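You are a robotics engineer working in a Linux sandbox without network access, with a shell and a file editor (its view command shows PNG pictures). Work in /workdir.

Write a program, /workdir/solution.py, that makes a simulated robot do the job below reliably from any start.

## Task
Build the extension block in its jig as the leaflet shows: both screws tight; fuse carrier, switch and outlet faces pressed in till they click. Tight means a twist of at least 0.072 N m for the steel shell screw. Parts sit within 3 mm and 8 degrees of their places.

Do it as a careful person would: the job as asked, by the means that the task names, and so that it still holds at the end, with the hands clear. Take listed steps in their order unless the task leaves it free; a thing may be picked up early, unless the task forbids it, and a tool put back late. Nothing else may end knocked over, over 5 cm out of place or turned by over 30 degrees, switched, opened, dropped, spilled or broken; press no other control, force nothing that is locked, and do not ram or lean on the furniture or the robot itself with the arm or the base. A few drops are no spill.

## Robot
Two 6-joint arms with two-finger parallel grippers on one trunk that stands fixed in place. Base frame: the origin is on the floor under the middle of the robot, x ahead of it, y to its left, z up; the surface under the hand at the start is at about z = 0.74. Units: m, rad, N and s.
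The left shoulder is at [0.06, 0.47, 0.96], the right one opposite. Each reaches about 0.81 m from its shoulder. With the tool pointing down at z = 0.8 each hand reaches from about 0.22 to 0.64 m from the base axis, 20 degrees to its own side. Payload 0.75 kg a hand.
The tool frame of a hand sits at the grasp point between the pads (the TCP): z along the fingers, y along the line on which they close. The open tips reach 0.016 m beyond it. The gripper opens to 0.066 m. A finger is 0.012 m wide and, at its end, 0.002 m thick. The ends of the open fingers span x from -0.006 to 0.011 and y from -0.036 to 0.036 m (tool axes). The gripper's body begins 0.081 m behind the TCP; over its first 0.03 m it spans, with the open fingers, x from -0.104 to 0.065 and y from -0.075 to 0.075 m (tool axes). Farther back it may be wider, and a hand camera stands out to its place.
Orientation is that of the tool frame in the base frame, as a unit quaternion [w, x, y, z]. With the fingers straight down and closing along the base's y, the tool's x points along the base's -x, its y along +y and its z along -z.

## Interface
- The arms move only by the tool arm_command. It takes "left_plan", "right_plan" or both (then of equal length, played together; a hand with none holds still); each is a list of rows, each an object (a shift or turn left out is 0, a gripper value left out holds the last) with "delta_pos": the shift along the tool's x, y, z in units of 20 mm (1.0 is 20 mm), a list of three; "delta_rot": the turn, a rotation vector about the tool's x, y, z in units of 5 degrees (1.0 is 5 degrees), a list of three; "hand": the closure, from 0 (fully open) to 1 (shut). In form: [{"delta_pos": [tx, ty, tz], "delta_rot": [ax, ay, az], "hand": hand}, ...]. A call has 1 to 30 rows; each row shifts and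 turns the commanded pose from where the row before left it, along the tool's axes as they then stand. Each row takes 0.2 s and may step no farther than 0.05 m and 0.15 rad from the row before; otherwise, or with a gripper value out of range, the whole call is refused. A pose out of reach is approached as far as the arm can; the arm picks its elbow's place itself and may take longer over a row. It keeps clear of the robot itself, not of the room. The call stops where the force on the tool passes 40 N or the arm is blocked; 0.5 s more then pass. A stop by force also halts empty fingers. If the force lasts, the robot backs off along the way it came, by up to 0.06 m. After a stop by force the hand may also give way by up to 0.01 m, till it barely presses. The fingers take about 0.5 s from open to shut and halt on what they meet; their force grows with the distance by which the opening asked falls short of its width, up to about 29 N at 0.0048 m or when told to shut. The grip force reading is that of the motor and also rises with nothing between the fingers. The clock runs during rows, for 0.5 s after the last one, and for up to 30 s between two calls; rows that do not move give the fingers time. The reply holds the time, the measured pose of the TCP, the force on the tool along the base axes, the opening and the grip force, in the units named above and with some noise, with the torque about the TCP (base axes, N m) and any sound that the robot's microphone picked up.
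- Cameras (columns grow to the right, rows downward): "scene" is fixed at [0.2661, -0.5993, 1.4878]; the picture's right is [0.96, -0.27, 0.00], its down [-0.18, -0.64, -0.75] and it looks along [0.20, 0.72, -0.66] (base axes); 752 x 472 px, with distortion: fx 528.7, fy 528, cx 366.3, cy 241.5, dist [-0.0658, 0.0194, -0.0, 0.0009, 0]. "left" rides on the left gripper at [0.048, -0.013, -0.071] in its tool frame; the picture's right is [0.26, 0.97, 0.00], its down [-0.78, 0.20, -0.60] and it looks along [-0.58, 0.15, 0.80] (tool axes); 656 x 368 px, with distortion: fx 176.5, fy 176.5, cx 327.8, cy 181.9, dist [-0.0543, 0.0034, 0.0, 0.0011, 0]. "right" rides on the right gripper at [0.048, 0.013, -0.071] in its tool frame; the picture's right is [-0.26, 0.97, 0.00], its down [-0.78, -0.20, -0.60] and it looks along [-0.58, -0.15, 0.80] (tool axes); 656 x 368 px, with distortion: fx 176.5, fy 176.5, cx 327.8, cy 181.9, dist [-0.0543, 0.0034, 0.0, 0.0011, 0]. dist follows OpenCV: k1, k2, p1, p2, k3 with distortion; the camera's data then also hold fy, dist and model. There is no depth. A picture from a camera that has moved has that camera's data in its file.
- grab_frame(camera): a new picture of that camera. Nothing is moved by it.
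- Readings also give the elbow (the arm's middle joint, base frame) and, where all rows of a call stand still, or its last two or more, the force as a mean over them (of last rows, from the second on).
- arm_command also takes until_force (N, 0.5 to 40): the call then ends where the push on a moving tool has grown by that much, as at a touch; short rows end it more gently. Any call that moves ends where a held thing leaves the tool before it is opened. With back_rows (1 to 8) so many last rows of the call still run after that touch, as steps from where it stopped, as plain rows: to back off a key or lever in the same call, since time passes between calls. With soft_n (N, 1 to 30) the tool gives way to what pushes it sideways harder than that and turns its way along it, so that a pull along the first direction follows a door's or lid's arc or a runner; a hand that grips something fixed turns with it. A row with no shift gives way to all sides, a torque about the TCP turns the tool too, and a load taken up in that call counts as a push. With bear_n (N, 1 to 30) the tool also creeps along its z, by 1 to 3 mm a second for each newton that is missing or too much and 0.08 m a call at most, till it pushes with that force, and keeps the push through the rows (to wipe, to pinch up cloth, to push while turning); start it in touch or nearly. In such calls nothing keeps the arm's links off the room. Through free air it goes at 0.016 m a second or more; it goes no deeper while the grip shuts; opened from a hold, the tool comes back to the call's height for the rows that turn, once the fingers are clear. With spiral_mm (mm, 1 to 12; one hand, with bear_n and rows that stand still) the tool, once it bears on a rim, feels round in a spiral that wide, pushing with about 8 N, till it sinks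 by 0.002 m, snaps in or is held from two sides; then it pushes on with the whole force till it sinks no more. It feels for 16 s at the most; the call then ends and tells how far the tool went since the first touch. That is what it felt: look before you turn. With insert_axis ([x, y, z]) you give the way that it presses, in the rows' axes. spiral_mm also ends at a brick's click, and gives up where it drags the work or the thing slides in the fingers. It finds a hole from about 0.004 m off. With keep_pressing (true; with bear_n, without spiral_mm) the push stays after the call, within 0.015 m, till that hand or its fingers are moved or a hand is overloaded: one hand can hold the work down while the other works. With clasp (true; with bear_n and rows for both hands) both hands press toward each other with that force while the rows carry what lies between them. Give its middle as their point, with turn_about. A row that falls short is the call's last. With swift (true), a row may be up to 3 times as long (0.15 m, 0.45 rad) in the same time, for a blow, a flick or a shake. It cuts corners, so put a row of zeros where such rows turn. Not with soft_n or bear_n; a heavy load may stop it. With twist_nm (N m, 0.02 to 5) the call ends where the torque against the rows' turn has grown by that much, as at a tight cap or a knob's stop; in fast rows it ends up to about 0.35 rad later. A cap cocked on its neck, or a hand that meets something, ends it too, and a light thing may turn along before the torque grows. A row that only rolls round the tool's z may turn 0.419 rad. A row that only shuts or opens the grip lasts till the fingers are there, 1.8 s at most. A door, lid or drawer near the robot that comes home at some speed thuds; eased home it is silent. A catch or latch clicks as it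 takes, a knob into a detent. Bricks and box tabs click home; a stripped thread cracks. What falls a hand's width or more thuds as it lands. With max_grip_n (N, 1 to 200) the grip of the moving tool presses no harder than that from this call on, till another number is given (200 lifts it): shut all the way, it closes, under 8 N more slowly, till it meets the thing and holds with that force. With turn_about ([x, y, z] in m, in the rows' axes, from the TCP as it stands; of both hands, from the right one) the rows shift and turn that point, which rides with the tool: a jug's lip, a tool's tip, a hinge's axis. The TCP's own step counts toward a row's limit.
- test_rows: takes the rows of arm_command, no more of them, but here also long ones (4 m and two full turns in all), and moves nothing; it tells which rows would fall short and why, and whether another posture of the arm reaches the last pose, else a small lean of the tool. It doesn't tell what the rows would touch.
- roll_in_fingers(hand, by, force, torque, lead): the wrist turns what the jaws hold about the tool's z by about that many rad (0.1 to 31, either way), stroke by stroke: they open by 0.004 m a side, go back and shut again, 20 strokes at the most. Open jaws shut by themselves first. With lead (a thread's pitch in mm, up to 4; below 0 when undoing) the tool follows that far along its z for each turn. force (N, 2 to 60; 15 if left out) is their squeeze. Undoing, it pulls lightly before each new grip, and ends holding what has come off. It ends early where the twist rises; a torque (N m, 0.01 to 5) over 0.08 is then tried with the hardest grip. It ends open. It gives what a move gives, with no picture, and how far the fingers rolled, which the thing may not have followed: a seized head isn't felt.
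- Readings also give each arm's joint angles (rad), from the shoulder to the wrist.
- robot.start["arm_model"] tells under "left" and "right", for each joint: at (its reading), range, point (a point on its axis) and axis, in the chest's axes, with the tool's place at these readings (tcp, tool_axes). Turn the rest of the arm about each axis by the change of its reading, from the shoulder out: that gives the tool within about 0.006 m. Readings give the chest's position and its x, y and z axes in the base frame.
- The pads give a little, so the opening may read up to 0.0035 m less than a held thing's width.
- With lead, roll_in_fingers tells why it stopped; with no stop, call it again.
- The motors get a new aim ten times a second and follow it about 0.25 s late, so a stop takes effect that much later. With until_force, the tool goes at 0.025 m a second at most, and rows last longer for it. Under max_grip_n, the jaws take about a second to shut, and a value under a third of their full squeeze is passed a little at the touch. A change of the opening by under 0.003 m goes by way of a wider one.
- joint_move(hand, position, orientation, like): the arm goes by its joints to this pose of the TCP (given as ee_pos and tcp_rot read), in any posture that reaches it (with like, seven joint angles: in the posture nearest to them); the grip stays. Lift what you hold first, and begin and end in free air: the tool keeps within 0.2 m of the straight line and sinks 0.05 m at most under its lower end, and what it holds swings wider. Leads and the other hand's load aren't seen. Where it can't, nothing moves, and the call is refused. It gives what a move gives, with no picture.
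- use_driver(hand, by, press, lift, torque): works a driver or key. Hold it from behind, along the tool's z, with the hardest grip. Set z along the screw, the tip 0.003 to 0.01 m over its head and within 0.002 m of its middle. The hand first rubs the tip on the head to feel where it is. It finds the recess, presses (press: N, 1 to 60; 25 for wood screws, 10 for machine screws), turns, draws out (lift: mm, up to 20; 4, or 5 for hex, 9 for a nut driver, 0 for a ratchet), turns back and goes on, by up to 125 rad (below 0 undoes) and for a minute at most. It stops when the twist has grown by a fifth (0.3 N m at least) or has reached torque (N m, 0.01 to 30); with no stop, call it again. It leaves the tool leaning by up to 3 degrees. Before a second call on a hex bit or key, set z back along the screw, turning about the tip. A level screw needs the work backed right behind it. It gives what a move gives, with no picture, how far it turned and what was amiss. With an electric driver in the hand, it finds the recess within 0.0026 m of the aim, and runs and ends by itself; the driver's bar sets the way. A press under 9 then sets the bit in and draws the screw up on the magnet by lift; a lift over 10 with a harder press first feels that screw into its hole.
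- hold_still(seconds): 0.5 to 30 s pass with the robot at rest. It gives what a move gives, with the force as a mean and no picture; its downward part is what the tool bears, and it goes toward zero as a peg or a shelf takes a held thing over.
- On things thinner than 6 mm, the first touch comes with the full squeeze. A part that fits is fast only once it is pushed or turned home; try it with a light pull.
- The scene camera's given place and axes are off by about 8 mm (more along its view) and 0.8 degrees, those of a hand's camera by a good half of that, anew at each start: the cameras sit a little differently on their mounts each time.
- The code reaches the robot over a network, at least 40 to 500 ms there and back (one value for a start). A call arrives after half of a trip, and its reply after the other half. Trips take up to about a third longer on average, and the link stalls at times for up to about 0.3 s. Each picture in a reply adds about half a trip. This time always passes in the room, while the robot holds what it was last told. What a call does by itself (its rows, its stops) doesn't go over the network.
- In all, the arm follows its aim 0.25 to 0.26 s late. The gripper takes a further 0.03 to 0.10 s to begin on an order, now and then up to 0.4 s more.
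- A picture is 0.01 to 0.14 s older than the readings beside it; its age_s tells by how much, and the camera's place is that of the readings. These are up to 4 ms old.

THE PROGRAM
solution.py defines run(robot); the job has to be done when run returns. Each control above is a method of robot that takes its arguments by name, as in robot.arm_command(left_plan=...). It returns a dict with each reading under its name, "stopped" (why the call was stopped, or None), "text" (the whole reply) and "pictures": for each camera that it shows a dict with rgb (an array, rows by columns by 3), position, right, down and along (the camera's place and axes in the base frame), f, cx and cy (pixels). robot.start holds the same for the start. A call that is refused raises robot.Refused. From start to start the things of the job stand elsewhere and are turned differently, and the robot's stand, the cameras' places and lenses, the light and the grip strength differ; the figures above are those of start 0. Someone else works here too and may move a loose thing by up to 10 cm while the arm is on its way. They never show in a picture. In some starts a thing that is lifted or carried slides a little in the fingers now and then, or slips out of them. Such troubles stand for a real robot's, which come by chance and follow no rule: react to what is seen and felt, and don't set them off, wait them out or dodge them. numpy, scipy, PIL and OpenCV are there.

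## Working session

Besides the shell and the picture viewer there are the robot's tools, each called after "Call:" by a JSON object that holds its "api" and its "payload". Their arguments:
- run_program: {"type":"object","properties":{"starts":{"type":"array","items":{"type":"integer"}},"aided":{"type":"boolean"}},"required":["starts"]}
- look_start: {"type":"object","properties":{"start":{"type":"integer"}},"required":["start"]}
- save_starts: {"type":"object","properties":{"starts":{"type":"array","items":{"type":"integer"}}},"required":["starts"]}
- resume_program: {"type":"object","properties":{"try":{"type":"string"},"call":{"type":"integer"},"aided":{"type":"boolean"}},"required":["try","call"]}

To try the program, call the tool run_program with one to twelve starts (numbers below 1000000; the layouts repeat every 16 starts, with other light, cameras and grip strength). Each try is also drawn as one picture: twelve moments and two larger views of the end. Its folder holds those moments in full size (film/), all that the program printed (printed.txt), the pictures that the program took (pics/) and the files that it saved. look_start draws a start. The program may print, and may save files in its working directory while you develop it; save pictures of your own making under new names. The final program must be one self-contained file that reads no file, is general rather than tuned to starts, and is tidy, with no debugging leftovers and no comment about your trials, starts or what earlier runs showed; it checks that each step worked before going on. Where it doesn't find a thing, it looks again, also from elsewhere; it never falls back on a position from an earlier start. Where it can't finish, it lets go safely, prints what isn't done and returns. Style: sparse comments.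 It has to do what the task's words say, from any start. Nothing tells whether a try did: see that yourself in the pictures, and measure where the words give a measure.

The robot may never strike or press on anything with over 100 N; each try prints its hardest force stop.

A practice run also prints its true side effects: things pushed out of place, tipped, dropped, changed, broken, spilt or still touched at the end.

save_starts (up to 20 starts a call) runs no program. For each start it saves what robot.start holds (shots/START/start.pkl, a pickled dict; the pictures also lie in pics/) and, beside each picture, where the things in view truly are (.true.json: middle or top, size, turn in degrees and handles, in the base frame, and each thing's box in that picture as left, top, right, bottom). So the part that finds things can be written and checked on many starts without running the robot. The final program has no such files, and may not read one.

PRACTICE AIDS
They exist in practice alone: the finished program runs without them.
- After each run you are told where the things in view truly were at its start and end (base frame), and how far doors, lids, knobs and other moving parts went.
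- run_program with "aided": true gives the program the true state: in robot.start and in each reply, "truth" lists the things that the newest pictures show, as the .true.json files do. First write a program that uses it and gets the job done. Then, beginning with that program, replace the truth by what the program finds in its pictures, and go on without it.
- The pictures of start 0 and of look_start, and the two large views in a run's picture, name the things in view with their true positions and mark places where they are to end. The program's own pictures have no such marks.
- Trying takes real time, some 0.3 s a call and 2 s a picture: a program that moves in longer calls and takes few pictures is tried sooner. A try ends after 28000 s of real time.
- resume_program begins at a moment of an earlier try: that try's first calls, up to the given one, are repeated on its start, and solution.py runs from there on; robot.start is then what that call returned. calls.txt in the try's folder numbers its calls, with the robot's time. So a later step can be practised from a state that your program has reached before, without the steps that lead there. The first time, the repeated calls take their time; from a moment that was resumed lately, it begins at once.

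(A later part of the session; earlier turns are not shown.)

```bash
cd /workdir; cat src/55_finding.py
```

```text
# ---------------------------------------------------------------- finding the parts

# Red over green, blue over green and brightness, as logarithms relative to the mat: their means and spreads.
COLOURS = {
    'mat': ((0, 0, 0), (.045, .035, .45)),
    'bench': ((.26, -.02, .35), (.035, .027, .25)),
    'shade': ((.28, -.04, -.45), (.04, .035, .35)),
    'wood': ((.42, -.27, .1), (.08, .07, .4)),
    'white': ((.23, .02, .72), (.035, .027, .17)),
    'grey': ((.21, .07, -.2), (.04, .035, .33)),
    'slate': ((.23, .06, -.65), (.035, .03, .17)),
    'black': ((.17, .03, -1.1), (.09, .08, .3)),
    'red': ((1.2, -.05, -.5), (.3, .1, .5)),
    'blue': ((-.25, .45, -.1), (.17, .1, .5)),
    'pink': ((.44, .06, .45), (.06, .04, .35)),
    'brass': ((.33, -.65, -.6), (.1, .17, .5)),
}


def tints(view):
    logs = cv2.GaussianBlur(np.log(view.rgb + np.float32(8)), (0, 0), .6)
    raw = cv2.transform(logs, np.array([[1, -1, 0], [0, -1, 1], [1 / 3] * 3]))
    few = raw[::3, ::3][view.range[::3, ::3] > 0]
    if view.arm.mat_colour is None:
        view.arm.mat_colour = np.median(few[(few[:, 0] < -.07) & (few[:, 1] < .05)], 0)
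    mat = few[(np.abs(few - view.arm.mat_colour) < (.06, .06, .6)).all(1)]
    return raw - (np.median(mat, 0) if len(mat) > 300 else view.arm.mat_colour)


def speckle(tint):
    """How much each pixel's surroundings are colourless and vary in every direction, as a screw's do."""
    gy, gx = np.gradient(tint[..., 2])
    a, b, c = (cv2.GaussianBlur(product, (0, 0), 1.5) for product in (gx * gx, gx * gy, gy * gy))
    least = np.maximum((a + c) / 2 - np.hypot((a - c) / 2, b), 0)
    return least / (least + .03 ** 2) / (1 + ((tint[..., 0] - .22) / .1) ** 4 + ((tint[..., 1] - .03) / .08) ** 4)


def chance(view, colours):
    """A picture of how likely each pixel has one of the colours, from 0 to 255."""
    if 'mat' not in view.cache:
        tint = tints(view)
        odds = {name: 1 / (1 + cv2.transform((tint - np.float32(mean)) ** 2, np.array([spread]) ** -2.) / 6) ** 4
                for name, (mean, spread) in COLOURS.items()}
        total = sum(odds.values()) + 1e-5
        view.cache.update({name: (255 * part / total).astype(np.uint8) for name, part in odds.items()})
        view.cache['redness'] = np.clip(150 * (tint[..., 0] + .5), 0, 255).astype(np.uint8)
    if colours == ['steel'] and 'steel' not in view.cache:
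        view.cache['steel'] = (255 * speckle(tints(view))).astype(np.uint8)
    return sum(view.cache[name] for name in colours)


def masked(view, solids, behind=False):
    """The view with the given convex solids blanked out, or only what lies behind them."""
    view = copy.copy(view)
    view.range = view.range.copy()
    for points in solids:
        offset = points - view.T[:3, 3]
        if (offset @ view.T[:3, 2] > .33 * norm(offset)).any():
            hull, cover = cv2.convexHull(view.project(points).round().astype(np.int32)), np.zeros(view.range.shape, np.uint8)
            cv2.polylines(cv2.fillConvexPoly(cover, hull, 1), [hull], True, 1, 3)
            np.minimum(view.range, np.int16(behind * norm(offset.mean(0)[:2]) / MM), view.range, where=cover > 0)
    return view


def presence(kind, views, points):
    """How well the views agree that each point (an array of rows and columns) has the kind's colour."""
    total, weight = 0, 2.5
    for view in views:
        uv = view.project(points)
        near = view.sees(points, uv) * .32 / norm(points - view.T[:3, 3]) ** 2
        total = total + near * sample(chance(view, kind.colours), uv, cv2.INTER_LINEAR) / 255
        weight = weight + near
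    return total / weight


def peaks(kind, image, cell):
    """Where a map of the kind's colour looks like the kind seen from above."""
    if kind is not UPPER:
        return cv2.GaussianBlur(image, (0, 0), .15 * kind.size / cell)
    best = 0
    for yaw in np.arange(0, 360, 6) * DEG:
        kernel = np.zeros((65, 65))
        for points, sign in (kind.inner, 1), (kind.outer, -1):
            index = (points @ rot(Z * yaw).T / cell).round().astype(int) + 32
            np.add.at(kernel, (index[:, 1], index[:, 0]), sign / len(points))
        best = np.maximum(best, cv2.filter2D(cv2.GaussianBlur(image, (0, 0), .8), -1, kernel))
    return best


def agreement(kind, T, views):
    """How much more of the kind's colour lies within its outline than around it; likewise the redness of its patches."""
    sums = np.zeros((4, 2))
    for view in views:
        ray = unit(apply(T, kind.middle) - view.T[:3, 3])
        u = unit(np.cross(ray, T[:3, np.argmax(kind.high - kind.low)] + 1e-3))
        axes = np.array([u, np.cross(ray, u)])
        flat = (kind.outer @ T[:3, :3].T) @ axes.T
        grid = np.stack(np.meshgrid(*np.linspace(flat.min(0), flat.max(0), 36).T), -1).reshape(-1, 2)
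        points = apply(T, kind.middle) + grid @ axes
        points = points[view.sees(points)]
        if len(points) < 30:
            continue
        origin = apply(inv(T), view.T[:3, 3])
        rays = unit(apply(inv(T), points) - origin)
        depth = kind.shape.cast(origin, rays)[0]
        uv, weight = view.project(points)[None], norm(origin) ** -2
        groups = [(depth < 9, depth == 9, kind.colours)]
        if kind.patches:
            hits = (origin + rays * depth[:, None]) / MM
            on = np.any([((hits > patch.min(0)) & (hits < patch.max(0))).all(1) for patch in kind.patches], 0)
            groups.append((on, ~on & (depth < 9), ['redness']))
        for k, (inside, outside, colours) in enumerate(groups):
            values = sample(chance(view, colours), uv, cv2.INTER_LINEAR)[0] / 255
            sums[2 * k:2 * k + 2] += [[weight * values[where].sum(), weight * where.sum()] for where in (inside, outside)]
    means = sums[:, 0] / (sums[:, 1] + 1e-9)
    return means[0] - means[1], np.clip((means[2] - means[3]) / kind.contrast, -.3, 1)


def best_of(fits):
    return max(fits, key=lambda found: found.worth, default=None)


def flat_poses(kind):
    if kind is SCREW:
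        return [np.eye(3), rot(Y * 81.5 * DEG), rot(Y * np.pi)]
    sides = [rot(X * np.pi / 2), rot(Y * np.pi / 2)] + [rot(-X * np.pi / 2), rot(-Y * np.pi / 2)] * (kind is SLEEVE)
    return [np.eye(3), rot(X * np.pi)] + sides[:{FACE: 0, UPPER: 0, STRIP: 1}.get(kind, 4)]


class Finder(Survey):
    def __init__(self, robot):
        super().__init__(robot)
        self.parts = []

    def resting(self, kind, R, spots):
        """The heights of a part's middle at which it touches the board or the bench."""
        rims = np.vstack([fill(*zip(solid.min(0), solid.max(0)), 14 if kind.size < .1 else 30) for solid in
                          kind.shape.solids]) * MM if kind is not SCREW else kind.shape.corners
        points = (rims - kind.middle) @ np.swapaxes(R, -1, -2) + (spots * [1, 1, 0])[..., None, :]
        ground = self.jig[2, 3] - BOARD_THICKNESS * MM * (inside_board(apply(inv(self.jig), points)) < .0025)
        return (ground - points[..., 2]).max(-1)

    def guesses(self, kind, views, spot, loose):
        """Poses near the spot that fill the space of the kind's colour, found by random climbing."""
        cell = np.clip(kind.size / 50, .0015, .004)
        reach = .62 * kind.size + .014
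        low = np.r_[spot[:2] - reach, self.jig[2, 3] - .013]
        shape = (np.array([2 * reach, 2 * reach, .08 if loose else .058]) / cell).astype(int)
        cells = low + cell * np.moveaxis(np.indices(shape), 0, -1)
        volume = presence(kind, views, cells.reshape(shape[0], -1, 3)).reshape(shape)
        probes = np.vstack([kind.inner, kind.outer])
        weights = np.r_[np.full(len(kind.inner), 1 / len(kind.inner)), np.full(len(kind.outer), -1 / len(kind.outer))]

        def rate(R, p):
            rest = self.resting(kind, R, p)
            p[..., 2] = np.maximum(p[..., 2], rest) if loose else rest
            index = np.clip((probes @ np.swapaxes(R, -1, -2) + (p - low)[..., None, :]) / cell + .5, 0, shape - 1)
            return volume[tuple(np.moveaxis(index.astype(int), -1, 0))] @ weights

        def turns(vectors):
            return Rotation.from_rotvec(vectors.reshape(-1, 3)).as_matrix().reshape(*vectors.shape, 3)

        flats = flat_poses(kind)
        tips = flats + [np.eye(3)] * 2 + flats[1:] * loose
        sector = np.tile(np.arange(4), len(tips))
        tilting = np.repeat(np.arange(len(tips)) >= len(flats), 4)
        lean = np.c_[tilting, tilting, 0 * tilting][:, None] * min(.45, .025 / kind.size)
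        size = (len(sector), 70, 3)
        R = (turns(RANDOM.normal(size=size) * lean)
             @ turns(Z * (sector[:, None, None] + RANDOM.random(size)[..., :1]) * np.pi / 2) @ np.repeat(tips, 4, 0)[:, None])
        p = spot + RANDOM.normal(size=size) * (.003 + .06 * kind.size)
        for scale in np.geomspace(1, .1, 10):
            score = rate(R, p)
            pick = np.arange(len(R)), score.argmax(1)
            R, p, score = R[pick], p[pick], score[pick]
            noise = RANDOM.normal(size=(2, len(R), 24, 3)) * scale * (np.arange(24) > 0)[:, None]
            found = sorted(zip(score, tilting, R, p), key=lambda entry: .03 * entry[1] - entry[0])
            R = turns(noise[0] * (lean * .5 + Z * min(.35, .03 / kind.size))) @ R[:, None]
            p = p[:, None] + noise[1] * (.003 + .03 * kind.size)
        poses = []
        for score, tilted, R, p in found:
            T = pose(R, p - R @ kind.middle)
            if score > max(.7 * found[0][0], .05) and not any(
                    norm(gap(T, other @ twin)[3:]) < .25 and flat != tilted for other, flat in poses for twin in kind.twins):
                poses.append((T, not tilted))
        return poses[:8]

    def weigh(self, kind, T, flat, views, spread=None):
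        """Fits a guess to the edges and rates it."""
        spread = spread or ((3, 3, .6, .3, .3, 8) if flat else (3, 3, 2, 8, 8, 8))
        found = fit([kind.shape], T, views, spread, (3, 2, 1.5), pivot=kind.middle)
        found.colour, patch = agreement(kind, found.T, views)
        found.flat = flat
        found.worth = (found.score + .7 * found.colour + .3 * patch + .02 * np.round(found.T[2, 2])
                       + (.15 if kind is SCREW else .1) * flat)
        return found

    def flat_guesses(self, kind, views, spot):
        """For each way of lying flat near the spot, the poses whose edges match best."""
        for tip in flat_poses(kind):
            options = []
            for yaw in np.arange(0, 360 / (len(kind.twins) if abs(tip[2, 2]) > .9 else 1), min(15, .6 / kind.size)) * DEG:
                R, middles = rot(Z * yaw) @ tip, spot + lattice((9, 9, 0), 1.5)
                middles[:, 2] = self.resting(kind, R, middles)
                T = pose(R, spot - R @ kind.middle)
                match = edge_match(kind.shape, T, views, middles - spot, 1.2)
                options.append((match.max(), shifted(T, middles[match.argmax()] - spot)))
            options.sort(key=lambda option: -option[0])
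            yield from [T for _, T in options[:3]]

    def leaning_guesses(self, kind, T):
        centre = apply(T, kind.middle)
        for angle, way in itertools.product((15, 32), np.arange(0, 360, 45) * DEG):
            R = rot(level(way) * angle * DEG) @ T[:3, :3]
            yield pose(R, np.r_[centre[:2], max(centre[2], self.resting(kind, R, centre))] - R @ kind.middle)

    def identify(self, kind, views, spot, loose=False, misses=()):
        """The best pose for a part of the kind near the spot, or None; poses at which a grip has failed count less."""
        points = spot + lattice([kind.size * .4 / MM] * 2 + [0], kind.size * .4 / MM)
        sights = [view.sees(points).mean() ** 2 / norm(view.T[:3, 3] - spot) for view in views]
        views = [views[k] for k in np.argsort(sights)[::-1] if sights[k] > .1][:7]
        if len(views) < 2:
            return None

        def rate(T, flat):
            found = self.weigh(kind, T, flat, views if kind is SCREW else views[:4])
            found.worth -= .08 * sum(norm(apply(found.T, kind.middle) - miss) < .005 for miss in misses)
            return found

        best = best_of([rate(T, flat) for T, flat in self.guesses(kind, views, spot, loose)])
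        if best and .35 < best.worth < 1.25 and kind is not UPPER:
            centre = apply(best.T, kind.middle)
            best = best_of([best] + [rate(T, True) for T in self.flat_guesses(kind, views[:3], centre)])
            propped = loose or abs(inside_board(apply(inv(self.jig), centre))) < kind.size / 2
            for _ in range(2):
                if propped and best.worth < 1.12 and kind is not SCREW:
                    best = best_of([best] + [rate(T, False) for T in self.leaning_guesses(kind, best.T)])
        if best and self.walls().distances(apply(best.T, kind.middle[None])).min() > .004 + .1 * kind.size:
            return best

    def walls(self, parts=()):
        return Obstacles([b for b in self.furniture() if b.name in ('leaflet', 'neighbour')] + [p.block() for p in parts]
                         + [block(self.home, (-770, BENCH_END), (-400, 400), (-12, 40))])

    def screened(self, kind, views, others, spot=None):
        """The views without what could be taken for the kind, unless it lies under the spot."""
        solids = [solid for part in others for solid in part.solids() if part.kind is kind or kind in (SLEEVE, SCREW)]
        if kind in (UPPER, SLEEVE, SCREW):
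            solids += [apply(self.jig, solid * MM) for solid in (slab(220, 56, 6, 0, 18), box(-100, 0, 10, 10, 0, 27),
                                                                 box(79, 0, 10, 10, 0, 27))]
        solids += [apply(self.jig, LABEL * MM)] * (kind is SCREW)
        if spot is not None:
            solids = [solid for solid in solids if not ((solid.min(0) < spot) & (spot < solid.max(0)))[:2].all()]
        tall = [apply(frame, solid * MM) for frame, x, y in ((self.jig, 237, -107), (self.home, 334, 24))
                for solid in (box(x, y, 30, 30, 0, 58), box(x, y, 32, 32, 108, 208))]
        views = [masked(masked(view, solids), tall, True) for view in views]
        for view in views:
            view.board = inv(self.jig)
        return views

    def detect(self, kind, views, others, count, loose=False, margin=-12):
        """The likeliest parts of a kind in the views, the best first."""
        cell = 2 if kind is SCREW else 4
        xs, ys = (np.arange(low - margin, high + margin, cell) for low, high in AREA)
        ground = apply(self.home, np.stack([*np.meshgrid(xs, ys), np.zeros((len(ys), len(xs)))], -1) * MM)
        ground[..., 2] -= BOARD_THICKNESS * MM * (inside_board(apply(inv(self.jig), ground)) < 0)
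        views, found = self.screened(kind, views, others), []
        heights = {SCREW: (.004, .017), UPPER: (.011, .022)}.get(kind, (.012,)) + (.025, .034) * loose
        layers = [peaks(kind, presence(kind, views, ground + Z * h), cell * MM) for h in heights]
        score, layer = np.max(layers, 0), np.argmax(layers, 0)
        walls = self.walls(others)
        for _ in range(count + 10):
            peak = np.unravel_index(score.argmax(), score.shape)
            spot = ground[peak] + Z * heights[layer[peak]]
            if score[peak] < .05 or sum(f.worth > kind.sure for f in found) >= count or len(found) > count + 3:
                break
            score[norm(ground - ground[peak]) < .008 + .25 * kind.size] = 0
            best = self.identify(kind, views, spot, loose) if walls.distances(spot[None]).min() > -.002 else None
            if best:
                found.append(best)
            if best and best.worth > kind.sure - .25:
                views = [masked(view, Part(kind, best.T).solids()) for view in views]
                score[norm((ground - apply(best.T, kind.middle))[..., :2]) < .5 * kind.size] = 0
        return sorted(found, key=lambda f: -f.worth)

    def shell(self):
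        return CLOSED if any(part.kind is UPPER and part.seat is not None for part in self.parts) else LOWER

    def look(self, arm, exact=False, again=False):
        """A close picture, in which the board, or the shell alone, tells where the hand truly is."""
        view = arm.look()
        if arm.part:
            arm.part.T = view.tool @ inv(arm.part.grip)
        clear = [masked(view, [solid for part in self.parts if part.kind is not UPPER or part.seat is None
                               for solid in part.solids()])]
        shell, pivot, T = self.shell(), apply(inv(self.jig), apply(view.tool, .02 * Z)), self.jig
        exact = exact and len(shell.edges(T, clear[0]).points) > 150
        if not (exact and again):
            T = fit([MAT_SHAPE], T, clear, (2, 2, 1.2, .25, .25, .25), (8, 5), pivot=pivot).T
            found = fit([MAT_SHAPE, shell], T, clear, (1.5, 1.5, 1, .2, .2, .2), (4, 3, 2), pivot=pivot)
            T = found.T
        if exact:
            shifts = lattice((2, 2, 1) if again else (6, 6, 2), 1)
            T = shifted(T, shifts[(edge_match(shell, T, clear, shifts, 1., 200) - (norm(shifts) / .04) ** 2).argmax()])
            found = fit([shell], T, clear, (2, 2, 2, .6, .6, .6), (3, 2, 1.5, 1.5, 1.2), pivot=pivot)
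            T = found.T
        arm.correct(wrap(inverse(arm.side, self.jig @ inv(T) @ view.tool) - view.read_q))
        before = view.tool  #D
        arm.locate(view)
        note('   look', found.score, int(found.count), (gap(before, view.tool) * 1e3).round(1))  #D
        picture(view, [(MAT_SHAPE, self.jig), (shell, self.jig)], 'look')  #D
        return view

    def others(self, part):
        return [other for other in self.parts if other is not part]

    def inspect(self, spot, reach, distances):
        """Pictures of a spot's surroundings from three sides."""
        arm = self.nearest_arm(spot)
        points = np.r_[spot[:2], self.jig[2, 3] + .008] + lattice((reach, reach, 0), reach / 2)
        return [self.look(arm) for _ in self.tour(arm, points, 3, distances, .03)]

    def examine(self, part, spot, loose):
        """Identifies the part from close by; a doubtful fit gets more pictures."""
        kind, views = part.kind, []
        spot = np.r_[spot[:2], min(spot[2], self.jig[2, 3] + .025)]
        for _ in range(2):
            views += self.inspect(spot, 400 * kind.size + 8, (.12 + .3 * kind.size, .17 + .3 * kind.size))
            found = self.identify(kind, self.screened(kind, views, self.others(part), spot), spot, loose, part.misses)
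            note('  find', kind.name, found and (found.worth, found.score, found.colour), found and DEV.robot.err(kind, found.T))  #D
            [picture(view, [(kind.shape, found.T)], 'find') for view in views[-3:] if found]  #D
            if not found:
                break
            spot = apply(found.T, kind.middle)
            if not kind.sure - .35 < found.worth < kind.sure - .05:
                break
        return found, views

    def find(self, part, views=(), spots=None):
        """Looks for a part until close pictures confirm it: where it was, then around there, then everywhere."""
        kind, views, loose = part.kind, list(views), not views
        spots, tried, fits = [part.centre] if spots is None else spots, [], []
        for scope in 'near', 'wide', None:
            for spot in spots:
                found, close = self.examine(part, spot, loose)
                if found and found.worth > kind.sure - .13:
                    return part.place(found.T)
                views, tried, fits = views + close, tried + [spot], fits + [found] * bool(found)
            if scope == 'near':
                views += self.inspect(part.centre, 120, (.17, .28))
            elif fits and best_of(fits).worth > kind.sure - .25:
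                break
            elif scope == 'wide':
                views = [self.look(arm) for arm in self.arms.values() for _ in self.tour_half(arm)]
            spots = [apply(found.T, kind.middle) for found in self.detect(kind, views, self.others(part), 1, loose, 0)
                     if found.worth > kind.sure - .45] if scope else []
            spots = [spot for spot in spots if all(norm(spot - old) > .008 for old in tried)][:2 + (scope == 'wide')]
        if not fits or best_of(fits).worth < kind.sure - .35:
            raise Trouble(f'the {kind.name} was not found')
        part.place(best_of(fits).T)

    def take_stock(self):
        doubts = []
        for kind in FACE, FUSE, SWITCH, STRIP, UPPER, SLEEVE, SCREW:
            count = len(kind.seats)
            found = self.detect(kind, self.views, self.parts, count)
            spare = [apply(f.T, kind.middle) for f in found[count:count + 2]]
            for k in range(count):
                part = Part(kind, found[k].T if k < len(found) else self.jig @ at(*FREE_MIDDLE))
                self.parts.append(part)
                note('stock', kind.name, k < len(found) and (round(found[k].worth, 2), found[k].flat), DEV.robot.err(kind, part.T))  #D
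                if k >= len(found) or found[k].worth < kind.sure or part.T[2, 2] < .99:
                    doubts.append((part, [part.centre] + spare))
        for view in self.views:
            view.cache.clear()
        for part, spots in doubts:
            with contextlib.suppress(Trouble):
                self.find(part, self.views, spots)
        self.views = []

    def review(self, parts):
        """Looks whether the loose parts still lie where they did, and finds those that don't."""
        loose, views = [part for part in parts if part.seat is None], []
        for arm in self.arms.values():
            points = np.array([part.centre for part in loose if self.nearest_arm(part.centre) is arm])
            if len(points):
                views += [self.look(arm) for _ in self.tour(arm, points, min(1 + len(points) // 2, 3), (.18, .3), .04)]
        for part in loose:
            seen = agreement(part.kind, part.T, self.screened(part.kind, views, self.others(part), part.centre))[0]
            note('review', part.kind.name, seen, DEV.robot.err(part.kind, part.T))  #D
            if seen < .12:
                with contextlib.suppress(Trouble):
                    self.find(part)
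```

```bash
cd /workdir; cat src/60_handling.py src/70_board.py
```

```text
# ---------------------------------------------------------------- picking up and setting down

SHELL_BLOCKS = (walls(0, 214, 50, 3, 0, RIM) + [box(0, 0, 214, 50, 0, 7)] + [box(x, 0, 10, 10, 0, 27) for x in SCREW_X]
                + [box(a * 94, b * 23.3, 8, 2.4, 0, 20) for a in (-1, 1) for b in (-1, 1)])
WORKING_X = .415
TRAIL = .07  # the share of the board's way by which loose parts slip back on it
HANDLES = {'right': [((187, -33), 28)], 'left': [((-245, 0), 16), ((-245, 40), 16), ((-165, 0), 16)]}


class Handling(Finder):
    def obstacles(self, without=None, sunk=0):
        if not self.parts:
            return super().obstacles()
        return Obstacles(self.furniture(sunk) + [around(self.jig, solid, 'shell') for solid in SHELL_BLOCKS]
                         + [part.block() for part in self.parts if part is not without and part.grip is None])

    def working_pose(self):
        return self.home @ at(y=min(WORKING_X - self.home[0, 3], 0) / MM)

    def handle_zone(self, side):
        point, width = HANDLES[side][0]
        return around(self.jig, box(*point, 20, width + 36, 0, 30))

    def lid_zone(self):
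        return around(self.jig, box(*FREE_MIDDLE, 232, 64, 0, 30))

    def rides(self, part):
        local = inv(self.jig) @ part.T
        return (apply(local, part.kind.shape.corners)[:, 2].min() > -.003
                and inside_board(apply(local, part.kind.middle)) > (.025 if part.kind is UPPER else 0))

    def crowding(self, arm, T, width, obstacles, gaps=(.012, .007)):
        """The cost of having the fingers around a thing at this tool pose, and the opening for it."""
        near, best = obstacles.near(T[:3, 3], .17), (np.inf, OPEN)
        shut = near.arm_clearance(arm.side, inverse(arm.side, T), hand_points(width))
        for k, opening in enumerate(np.minimum(width + np.array(gaps), OPEN)):
            if shut > .001 and best[0] > .4 * k:
                clearances = near.distances(apply(T, hand_points(opening))).min(1)
                above = near.distances(apply(shifted(T, .015 * Z), hand_points(opening))).min()
                room, body = min(shut, clearances.min(), above), clearances[-len(HAND_POINTS):].min()
                cost = .4 * k + (max(.005 - room, 0) / .0025) ** 2 + (max(.015 - body, 0) / .008) ** 2
                best = min(best, (cost if room > .001 else np.inf, opening))
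        return best

    def askew_grips(self, part):
        """Grips that are turned about the vertical from the part's sides; span is the part's width as they meet it."""
        grips, up = [], part.T[2, :3]
        for grip, skew in itertools.product(part.kind.grips, np.array([-36, -24, -12, 12, 24, 36]) * DEG):
            if abs(up @ grip.T[:3, 1]) < .15 and up @ grip.T[:3, 2] < -.5:
                T = nudged(grip.T, np.r_[0, 0, 0, up * skew], part.kind.middle)
                span = max(np.ptp(part.kind.shape.corners @ T[:3, 1]).round(3), grip.width)
                grips += [Record(T=T, width=grip.width, span=span, cost=grip.cost + 2 * abs(skew))] * int(span < OPEN - .008)
        return grips

    def plan(self, part, goals, grips, seating=False):
        """The best arm and grip to take the part to one of the goals, each a cost and a pose in the jig's frame."""
        kind, best = part.kind, Record(cost=np.inf, part=part)
        if not (goals and grips):
            return best
        here, there = self.obstacles(part, 3), self.obstacles(part, 0 if seating else 3)
        extra, places = np.array([cost for cost, _ in goals]), self.jig @ np.array([T for _, T in goals])
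        places[:, 2, 3] += (kind.catch + .003) * (seating and kind in (SCREW, FACE))
        if part.grip is None:
            tools = part.T @ np.array([grip.T for grip in grips])
            options = [(cost + grip.cost, arm, grip) for arm in self.arms.values()
                       for cost, grip in zip(awkwardness(arm.side, tools), grips) if cost < np.inf]
        else:
            options = [(0, arm, Record(T=part.grip, width=arm.widths[0], span=arm.opening))
                       for arm in self.arms.values() if arm.part is part]
        checks = 0
        for cost, arm, grip in sorted(options, key=lambda option: option[0]):
            if cost + extra.min() > best.cost - .05 or checks > 2500:
                break
            puts = extra + awkwardness(arm.side, places @ grip.T) * (1 + seating)
            if cost + puts.min() >= best.cost - .05:
                continue
            crowded, opening = self.crowding(arm, part.T @ grip.T, grip.span, here) if part.grip is None else (0, OPEN)
            for k in np.argsort(puts)[:12]:
                checks += 1
                total = cost + crowded + puts[k]
                if total >= best.cost - .05:
                    break
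                total += self.crowding(arm, places[k] @ grip.T, grip.span, there, (.007,))[0] * (1 + seating)
                if total < best.cost:
                    best = Record(cost=total, part=part, arm=arm, G=grip.T, width=grip.width, span=grip.span,
                                  opening=opening, pick_cost=cost + crowded, goal=goals[k][1])
        return best

    def plan_seating(self, part, seat):
        """A screw's foot is only in view with the camera's side level or a little lowered."""
        grips = [copy.copy(grip) for grip in part.kind.grips if grip.seating]
        for grip in grips:
            grip.cost += 2.5 * max(grip.T[2, 0], 0) * (part.kind is SCREW)
        return self.plan(part, [(0, seat @ twin) for twin in part.kind.twins], grips, True)

    def plan_rest(self, part, seats):
        """To a free place that is handy for one of the seats, upright or a quarter turn nearer to it.

        Failing that, the part makes a detour: it is only moved, as it lies and however it can be gripped.
        """
        kind = part.kind
        tips = [np.eye(3)] if part.T[2, 2] > -.5 else [R for R in flat_poses(kind) if abs(R[2, 2]) < .5]
        plan = self.plan(part, self.rest_goals(part, seats, tips), kind.grips)
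        plan.detour, extra = False, 5 + 2 * part.detours
        if plan.cost > extra + 2 and part.grip is None:
            obstacles = self.obstacles(part, 3)
            goals = [(cost + extra + self.uprighting_cost(kind, self.jig @ T, obstacles), T)
                     for cost, T in self.rest_goals(part, seats, [part.T[:3, :3]])]
            other = self.plan(part, goals, kind.grips + self.askew_grips(part))
            other.detour = True
            return min(plan, other, key=lambda plan: plan.cost)
        return plan

    def uprighting_cost(self, kind, T, obstacles):
        """How much worse than at best a part in this pose could be gripped to stand it up."""
        grips = [grip for grip in kind.grips if grip.T[2, 2] < -.68 and (T @ grip.T)[2, 2] < -.62]
        options = [(cost + grip.cost, arm, grip) for arm in self.arms.values() if grips
                   for cost, grip in zip(awkwardness(arm.side, T @ np.array([grip.T for grip in grips])), grips)]
        return min([4] + [cost + self.crowding(arm, T @ grip.T, grip.width, obstacles)[0] - 1.2 * (T[2, 2] < .5)
                          for cost, arm, grip in sorted(options, key=lambda option: option[0])[:2] if cost < 4])

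    def rest_goals(self, part, seats, tips):
        kind, cell, low = part.kind, .005, np.array([-.48, -.3, 0])
        grid = low + cell * np.moveaxis(np.indices((192, 80, 1)), 0, -1)[:, :, 0]
        inside = inside_board(grid)
        grid[..., 2] = -BOARD_THICKNESS * MM * (inside < 0)
        things = Obstacles([b for b in self.obstacles(part).blocks if b.name not in ('bench', 'board')]
                           + [self.handle_zone(side) for side in HANDLES]
                           + [self.lid_zone() for other in self.others(part) if other.kind is UPPER and not self.rides(other)])
        room = np.array([things.distances(apply(self.jig, row + .005 * Z)).min(1) for row in grid])
        bench = np.minimum(np.abs(grid[..., 0]) - BOARD[2] / 2 * MM - .008,
                           apply(inv(self.home) @ self.jig, grid)[..., 1] - BENCH_FRONT * MM)
        bench = np.minimum(bench, .3 - np.abs(grid[..., 0]))
        room = np.minimum(room, np.where(inside > 0, inside + .012 * (kind is UPPER), bench))
        spots, work = grid[::3, ::3].reshape(-1, 3), self.working_pose()
        room = np.minimum(room, np.roll(room, -round(TRAIL * norm(gap(self.jig, work)[:3]) / cell), 1))
        later = np.where(spots[:, 2:] < 0, apply(self.jig, spots), apply(work, spots))
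        handy = [norm((later - shoulder)[:, :2]) for shoulder in SHOULDER.values()
                 if min(norm(((work @ seat)[:3, 3] - shoulder)[:2]) for seat in seats) < .61]
        fixed = 25 * np.clip(np.min(handy, 0) - .55, 0, .2) + 1. * (spots[:, 2] < 0) + 1.5 * norm(spots - [0, -.11, 0])
        goals, wanted = [], .03 if kind is SCREW else .022
        for tip, yaw in itertools.product(tips, np.arange(0, 360, 30) * DEG):
            R = rot(Z * yaw) @ tip
            skin = (kind.skin - kind.middle) @ R.T
            index = np.clip((spots[:, None, :2] + skin[:, :2] - low[:2]) / cell + .5, 0, np.array(room.shape) - 1).astype(int)
            free = room[index[..., 0], index[..., 1]].min(1)
            costs = fixed + (np.maximum(wanted - free, 0) / .012) ** 2 + .2 * abs(np.sin(yaw)) + 99 * (free < .008)
            foot = -(kind.shape.corners - kind.middle) @ R[2]
            goals += [(costs[k], pose(R, spots[k] + Z * foot.max() - R @ kind.middle)) for k in np.argsort(costs)[:120:2]
                      if costs[k] < 99]
        return goals

    def take_bearings(self, arm, exact=False):
        arm.reset()
        arm.stay(1)
        return self.look(arm, exact)

    def lower(self, arm, T, **options):
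        """Comes down on a tool pose from above, correcting on the way."""
        arm.move(shifted(T, .019 * Z), step=.009, **options)
        for height in .013, .006, 0:
            arm.trim()
            arm.move(shifted(T, height * Z), step=.0024, fine=True)
            note('   lower', (gap(shifted(T, height * Z), arm.T)[:3] * 1e3).round(1))  #D

    def rise(self, arm, height):
        arm.settle()
        T = arm.T
        path = arm.line(shifted(T, .012 * Z), step=.004, fine=True)
        return arm.play(path + list(arm.sweep(path[-1], arm.raised(path[-1], T[2, 3] + height))))

    def refit(self, part, view):
        kind, T = part.kind, part.T
        views = self.screened(kind, [view], self.others(part), part.centre)
        flat, shifts = np.abs(T[2, :3]).max() > .995, lattice((11, 11, 0), 1)
        fits = []
        for turn in (0, -10, 10)[:1 if kind is UPPER or kind is SCREW and flat else 3]:
            start = nudged(T, np.r_[0, 0, 0, 0, 0, turn * DEG], part.centre)
            match = edge_match(kind.shape, start, views, shifts, 1.2) - (norm(shifts) / .04) ** 2
            for shift in [shifts[match.argmax()]] + [0 * Z] * (turn == 0):
                fits.append(self.weigh(kind, shifted(start, shift), flat, views, (2, 2, .4, .3, .3, 5) if flat else (2, 2, 1, 3, 3, 4)))
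        found = best_of(fits)
        note('  refit', kind.name, found.worth, found.score, found.colour, (gap(T, found.T) * 1e3).round(1), DEV.robot.err(kind, found.T))  #D
        picture(view, [(kind.shape, found.T)], 'refit')  #D
        if found.worth < kind.sure - .3:
            raise Lost(f'the {kind.name} is not where it was')
        part.place(found.T)

    def see_held(self, arm, view, floor=None):
        """Fits the held part, which can slide and swing between the pads; floor is its height, if known.

        A long part that stands on something is level, and a picture cannot tell a strip's height.
        """
        part, axes, fits = arm.part, view.tool[:3, :3], []
        kind, T = part.kind, view.tool @ inv(part.grip)
        shape, pad = Hidden(kind.shape, [(self.shell(), self.jig)]), apply(view.tool, np.array([PAD_X, 0, 11]) * MM)
        tall = not floor and kind is not STRIP
        steps = lattice((4, 0, 4), 1) - [0, 0, .002] if tall else lattice((5, 0, 0), .5)
        shifts = steps[:, :1] * unit(np.cross(axes[:, 1], Z)) + steps * Z
        swings = np.arange(-6, 7) * min(3 * DEG, .004 / kind.size)
        for swing in [np.cross(T[:3, 2], Z) @ axes[:, 1]] if floor and kind.long else swings:
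            U = nudged(T, np.r_[0, 0, 0, axes[:, 1] * swing], pad)
            U = shifted(U, Z * (floor - apply(U, kind.shape.corners)[:, 2].min())) if floor else U
            costs = (norm(steps) / .02) ** 2 + (swing / .27) ** 2
            k = np.argmax(edge_match(shape, U, [view], shifts, .8) - costs)
            found = fit([shape], shifted(U, shifts[k]), [view], (.6, .3, .6 if tall else .15, .3, .8, .4), (2, 1.5), axes,
                        kind.middle)
            found.worth = found.score + agreement(kind, found.T, [view])[0] - costs[k]
            fits.append(found)
        found = best_of(fits)  #D
        note('  held', kind.name, found.worth, (gap(inv(view.tool) @ T, inv(view.tool) @ found.T) * [1e3, 1e3, 1e3, 57, 57, 57]).round(1), DEV.robot.err(kind, found.T))  #D
        picture(view, [(kind.shape, found.T)], 'held')  #D
        return best_of(fits)

    def check_hold(self, arm):
        if not arm.holds():
            raise Lost(f'the {arm.part.kind.name} is not held as it should be')

    def pick(self, plan):
        part = plan.part
        if plan.cost == np.inf:
            part.misses.append(part.centre)
            raise Lost(f'no way to grip the {part.kind.name}')
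        arm = plan.arm
        note('pick', part.kind.name, arm.side, 'cost', plan.cost, plan.pick_cost, 'tilt', np.arccos(-(part.T @ plan.G)[2, 2]) / DEG, 'q', inverse(arm.side, part.T @ plan.G))  #D
        for _ in range(3):
            T, planned = part.T @ plan.G, part.centre
            self.go(arm, arm.raised(inverse(arm.side, T @ at(z=-28)), T[2, 3] + .035), max(plan.opening, .04), .015)
            self.refit(part, self.take_bearings(arm))
            if norm(part.centre - planned) < .005:
                break
        T = part.T @ plan.G
        cost, opening = self.crowding(arm, T, plan.span, self.obstacles(part, 3))
        if cost + awkwardness(arm.side, T) > plan.pick_cost + 1 + .7 * part.replans:
            part.replans += 1
            raise Trouble(f'the planned grip does not suit the {part.kind.name}')
        self.lower(arm, T, opening=opening)
        if norm(gap(T, arm.T)[:3]) > .0012:
            arm.trim()
            arm.move(T, step=.001, fine=True)
        note('  at', (gap(T, arm.T) * 1e3).round(1))  #D
        if norm(gap(T, arm.T)[:3]) > .005:
            raise Lost(f'the fingers did not get around the {part.kind.name}')
        arm.settle()
        arm.shut(plan.width, plan.span)
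        slip = gap(np.eye(4), inv(T) @ arm.T) * [1, 0, 1, 0, 1, 0]
        part.grip, arm.part = plan.G @ nudged(np.eye(4), slip), part
        note('  width', arm.width * 1e3, (gap(T, arm.T) * 1e3).round(1))  #D
        if not arm.holds():
            part.misses.append(part.centre)
        self.check_hold(arm)
        self.rise(arm, .03)
        self.check_hold(arm)

    def let_go(self, arm, by=.009):
        part, arm.part = arm.part, None
        part.T, part.grip = arm.T @ inv(part.grip), None
        arm.relax()
        arm.stay(1)
        arm.stay(4, opening=min(max(arm.widths[0], arm.width) + by, OPEN))

    def carry(self, arm, goal, height):
        """Takes the held part to a height over a pose in the jig's frame."""
        part = arm.part
        T = shifted(self.jig @ goal @ part.grip, Z * height)
        self.go(arm, arm.raised(inverse(arm.side, T), T[2, 3] + .018), margin=.012)
        arm.reset()
        arm.move(T, step=.005)
        self.check_hold(arm)
        view = self.look(arm, True)
        if part.kind.long:
            arm.holds_at(self.see_held(arm, view).T)

    def set_down(self, plan):
        part, arm = plan.part, plan.arm
        self.carry(arm, plan.goal, .026)
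        T = self.jig @ plan.goal
        self.lower(arm, shifted(T @ part.grip, .003 * Z))
        arm.feel_down(.008)
        note('set down', part.kind.name, plan.goal[:3, 3] * 1e3, (gap(T @ part.grip, arm.T) * 1e3).round(1), DEV.robot.true(part.kind, T)['tilt'])  #D
        self.let_go(arm, .012)
        part.place(shifted(T, gap(T, part.T)[:3] * [1, 1, 0]))
        self.rise(arm, .04)
        note('  ', DEV.robot.err(part.kind, part.T))  #D

    def free_hands(self):
        """Sets down what a hand holds and takes the hands up; tells whether a part's place is unknown after that."""
        unknown = False
        for arm in self.arms.values():
            if arm.part and arm.holds():
                self.rise(arm, .03)
                plan = self.plan_rest(arm.part, arm.part.kind.seats)
                if plan.cost < np.inf:
                    with contextlib.suppress(Trouble):
                        self.set_down(plan)
            if arm.part:
                unknown = True
                if arm.width > .002:
                    arm.feel_down(arm.T[2, 3] - self.jig[2, 3] + .01)
                self.let_go(arm, .012)
            if arm.T[2, 3] < self.jig[2, 3] + .06:
                self.rise(arm, .04)
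        return unknown

    def recover(self, part, trouble):
        note('TROUBLE', trouble)  #D
        if (self.free_hands() or isinstance(trouble, Lost)) and part:
            with contextlib.suppress(Trouble):
                self.find(part)

    def shift(self, plan):
        self.pick(plan)
        self.set_down(plan)
        plan.part.detours += plan.detour
        if plan.span > plan.width:
            self.find(plan.part)
# ---------------------------------------------------------------- sliding the board

class Board(Handling):
    def in_the_way(self, points, goal):
        return any(inside_board(apply(inv(T), points)).max() > -.008 for T in [self.jig] + between(self.jig, goal, .02))

    def plan_handle(self, arm, goal):
        obstacles = Obstacles([b for b in self.obstacles(sunk=3).blocks if b.name != 'fixture'])
        options = [Record(cost=np.inf)]
        for (point, width), yaw, pitch in itertools.product(HANDLES[arm.side], (0, np.pi), np.arange(-40, 41, 5) * DEG):
            R = downward(yaw, pitch)
            G = pose(R, (np.r_[point, 1 + 4.6 * abs(np.sin(pitch))] - R @ [PAD_X, 0, 16]) * MM)
            cost = awkwardness(arm.side, np.array([self.jig, goal]) @ G).sum()
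            if cost < np.inf:
                crowded, opening = self.crowding(arm, self.jig @ G, width * MM, obstacles)
                cost += crowded + self.crowding(arm, goal @ G, width * MM, Obstacles(driver(self.home, 334, 24)))[0]
                options.append(Record(cost=cost, opening=opening, width=width * MM, G=G))
        return min(options, key=lambda option: option.cost)

    def take_handle(self, arm, goal):
        plan = self.plan_handle(arm, goal)
        for _ in range(3 * (plan.cost < np.inf)):
            T = self.jig @ plan.G
            self.travel(arm, arm.raised(inverse(arm.side, T), T[2, 3] + .04), plan.opening, .015)
            self.take_bearings(arm)
            self.lower(arm, T)
            arm.shut(plan.width)
            note('handle', arm.side, plan.cost, plan.G[:3, 3] * 1e3, arm.width * 1e3, (gap(T, arm.T) * 1e3).round(1))  #D
            if arm.holds(.005):
                return
            self.release_handle(arm)
        raise Trouble('the board could not be taken hold of')

    def release_handle(self, arm):
        arm.stay(3, opening=arm.opening + .01)
        self.rise(arm, .04)

    def slide(self, goal):
        """Both hands take the board by its fixtures and slide it."""
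        arms, start = list(self.arms.values()), self.jig
        riders = [part for part in self.parts if self.rides(part)]
        self.park()
        self.take_handle(arms[0], goal)
        try:
            self.take_handle(arms[1], goal)
        except Trouble:
            self.release_handle(arms[0])
            raise
        holds = [inv(start) @ arm.T for arm in arms]
        forces = np.tile(unit(gap(start, goal)[:3]) * 5 - 2.5 * Z, (2, 1))
        for k, jig in enumerate(between(start, goal, .008) + [goal] * 6):
            misses = [gap(arm.T, jig @ hold)[:3] * [1, 1, 0] for arm, hold in zip(arms, holds)]
            if jig is goal and norm(misses).max() < .002 or not all(arm.holds(.005) for arm in arms):
                break
            for arm, hold, force in zip(arms, holds, forces):
                arm.move(jig @ hold, step=.003, force=force)
            for arm, hold, force in zip(arms, holds, forces):
                force += gap(arm.T, jig @ hold)[:3] * [150, 150, 900] + .4 * Z
                force[:] = np.clip(force, [-14, -14, -9], [14, 14, -2.5])
            note(' slide', *[(gap(arm.T, jig @ hold)[:3] * 1e3).round(1) for arm, hold in zip(arms, holds)], forces.round(1).tolist(), [a.reply[a.side + '_ft_force'] for a in arms], [a.reply['stopped'] for a in arms])  #D
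        ends = [arm.T for arm in arms]
        for arm in arms:
            arm.goal = arm.q
            arm.stay(2)
        for arm in arms:
            self.release_handle(arm)
        self.jig = shifted(goal, np.mean([gap(goal @ hold, end)[:3] for hold, end in zip(holds, ends)], 0) * [1, 1, 0])
        for part in riders:
            trail = TRAIL * (part.seat is None and part.kind not in (STRIP, SCREW))
            part.T = shifted(self.jig @ inv(start) @ part.T, trail * gap(self.jig, start)[:3])
        start = self.jig
        self.find_jig()
        for part in riders:
            part.T = self.jig @ inv(start) @ part.T

    def find_jig(self):
        views = []
        for arm in self.arms.values():
            sign = np.sign(SHOULDER[arm.side][1])
            T = self.jig @ pose(downward(np.pi / 2), np.array([-sign * 100, -70, 150]) * MM)
            self.go(arm, arm.raised(inverse(arm.side, T), 0), OPEN)
            views.append(arm.look())
        T = fit([MAT_SHAPE], self.jig, views, (10, 10, .3, .1, .1, 3), (16, 10, 6, 3)).T
        starts = [T] + [nudged(self.jig, gap(self.jig, find_mat(view).T) * [1, 1, 0, 0, 0, 1]) for view in views]
        found = max((fit([MAT_SHAPE, self.shell()], T, views, (2, 2, .3, .05, .05, 1), (4, 3, 2, 1.5)) for T in starts),
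                    key=lambda found: found.score)
        note('jig', found.score, (gap(self.jig, found.T) * 1e3).round(1))  #D
        self.jig = nudged(self.jig, gap(self.jig, found.T) * [1, 1, 0, 0, 0, 1])

    def within(self, zone):
        return [part for part in self.parts if part.kind not in (STRIP, UPPER) and part.seat is None
                and Obstacles([zone]).distances(apply(part.T, part.kind.skin)).min() < .012]

    def touched(self, goal):
        return [part for part in self.parts if not self.rides(part) and self.in_the_way(apply(part.T, part.kind.skin), goal)]

    def hindrances(self, goal):
        """The parts to be moved first: those ahead of the board, on the upper shell's resting place or at the handles.

        A part that the board would only brush is moved where that is easy.
        """
        way = np.sign((inv(self.jig) @ goal)[1, 3])
        parts = [part for part in self.touched(goal)
                 if (apply(inv(self.jig), part.centre)[1] / MM - BOARD[1]) * way > BOARD[3] / 2 - 26
                 or self.plan_rest(part, part.kind.seats).cost < 4]
        for part in parts:
            if part.kind is UPPER and self.plan_rest(part, UPPER.seats).cost > 5:
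                return self.within(self.lid_zone()) or parts
        for arm in self.arms.values():
            if not parts and self.plan_handle(arm, goal).cost > 6:
                parts = self.within(self.handle_zone(arm.side))
        return parts

    def move_board(self, goal):
        failed, reviewed = [], False
        while norm(gap(self.jig, goal)[:3]) > .015:
            part = max(self.hindrances(goal), key=lambda part: part.kind.size - failed.count(part), default=None)
            if failed.count(part) > 5:
                raise Trouble(f'the {part.kind.name} could not be cleared away' if part else 'the board does not slide')
            failed.append(part)
            try:
                if part:
                    self.shift(self.plan_rest(part, part.kind.seats))
                elif reviewed:
                    brushed = self.touched(goal)
                    self.slide(goal)
                    self.review(brushed)
                else:
                    reviewed = True
                    self.review(self.parts)
            except Trouble as trouble:
                self.recover(part, trouble)
```

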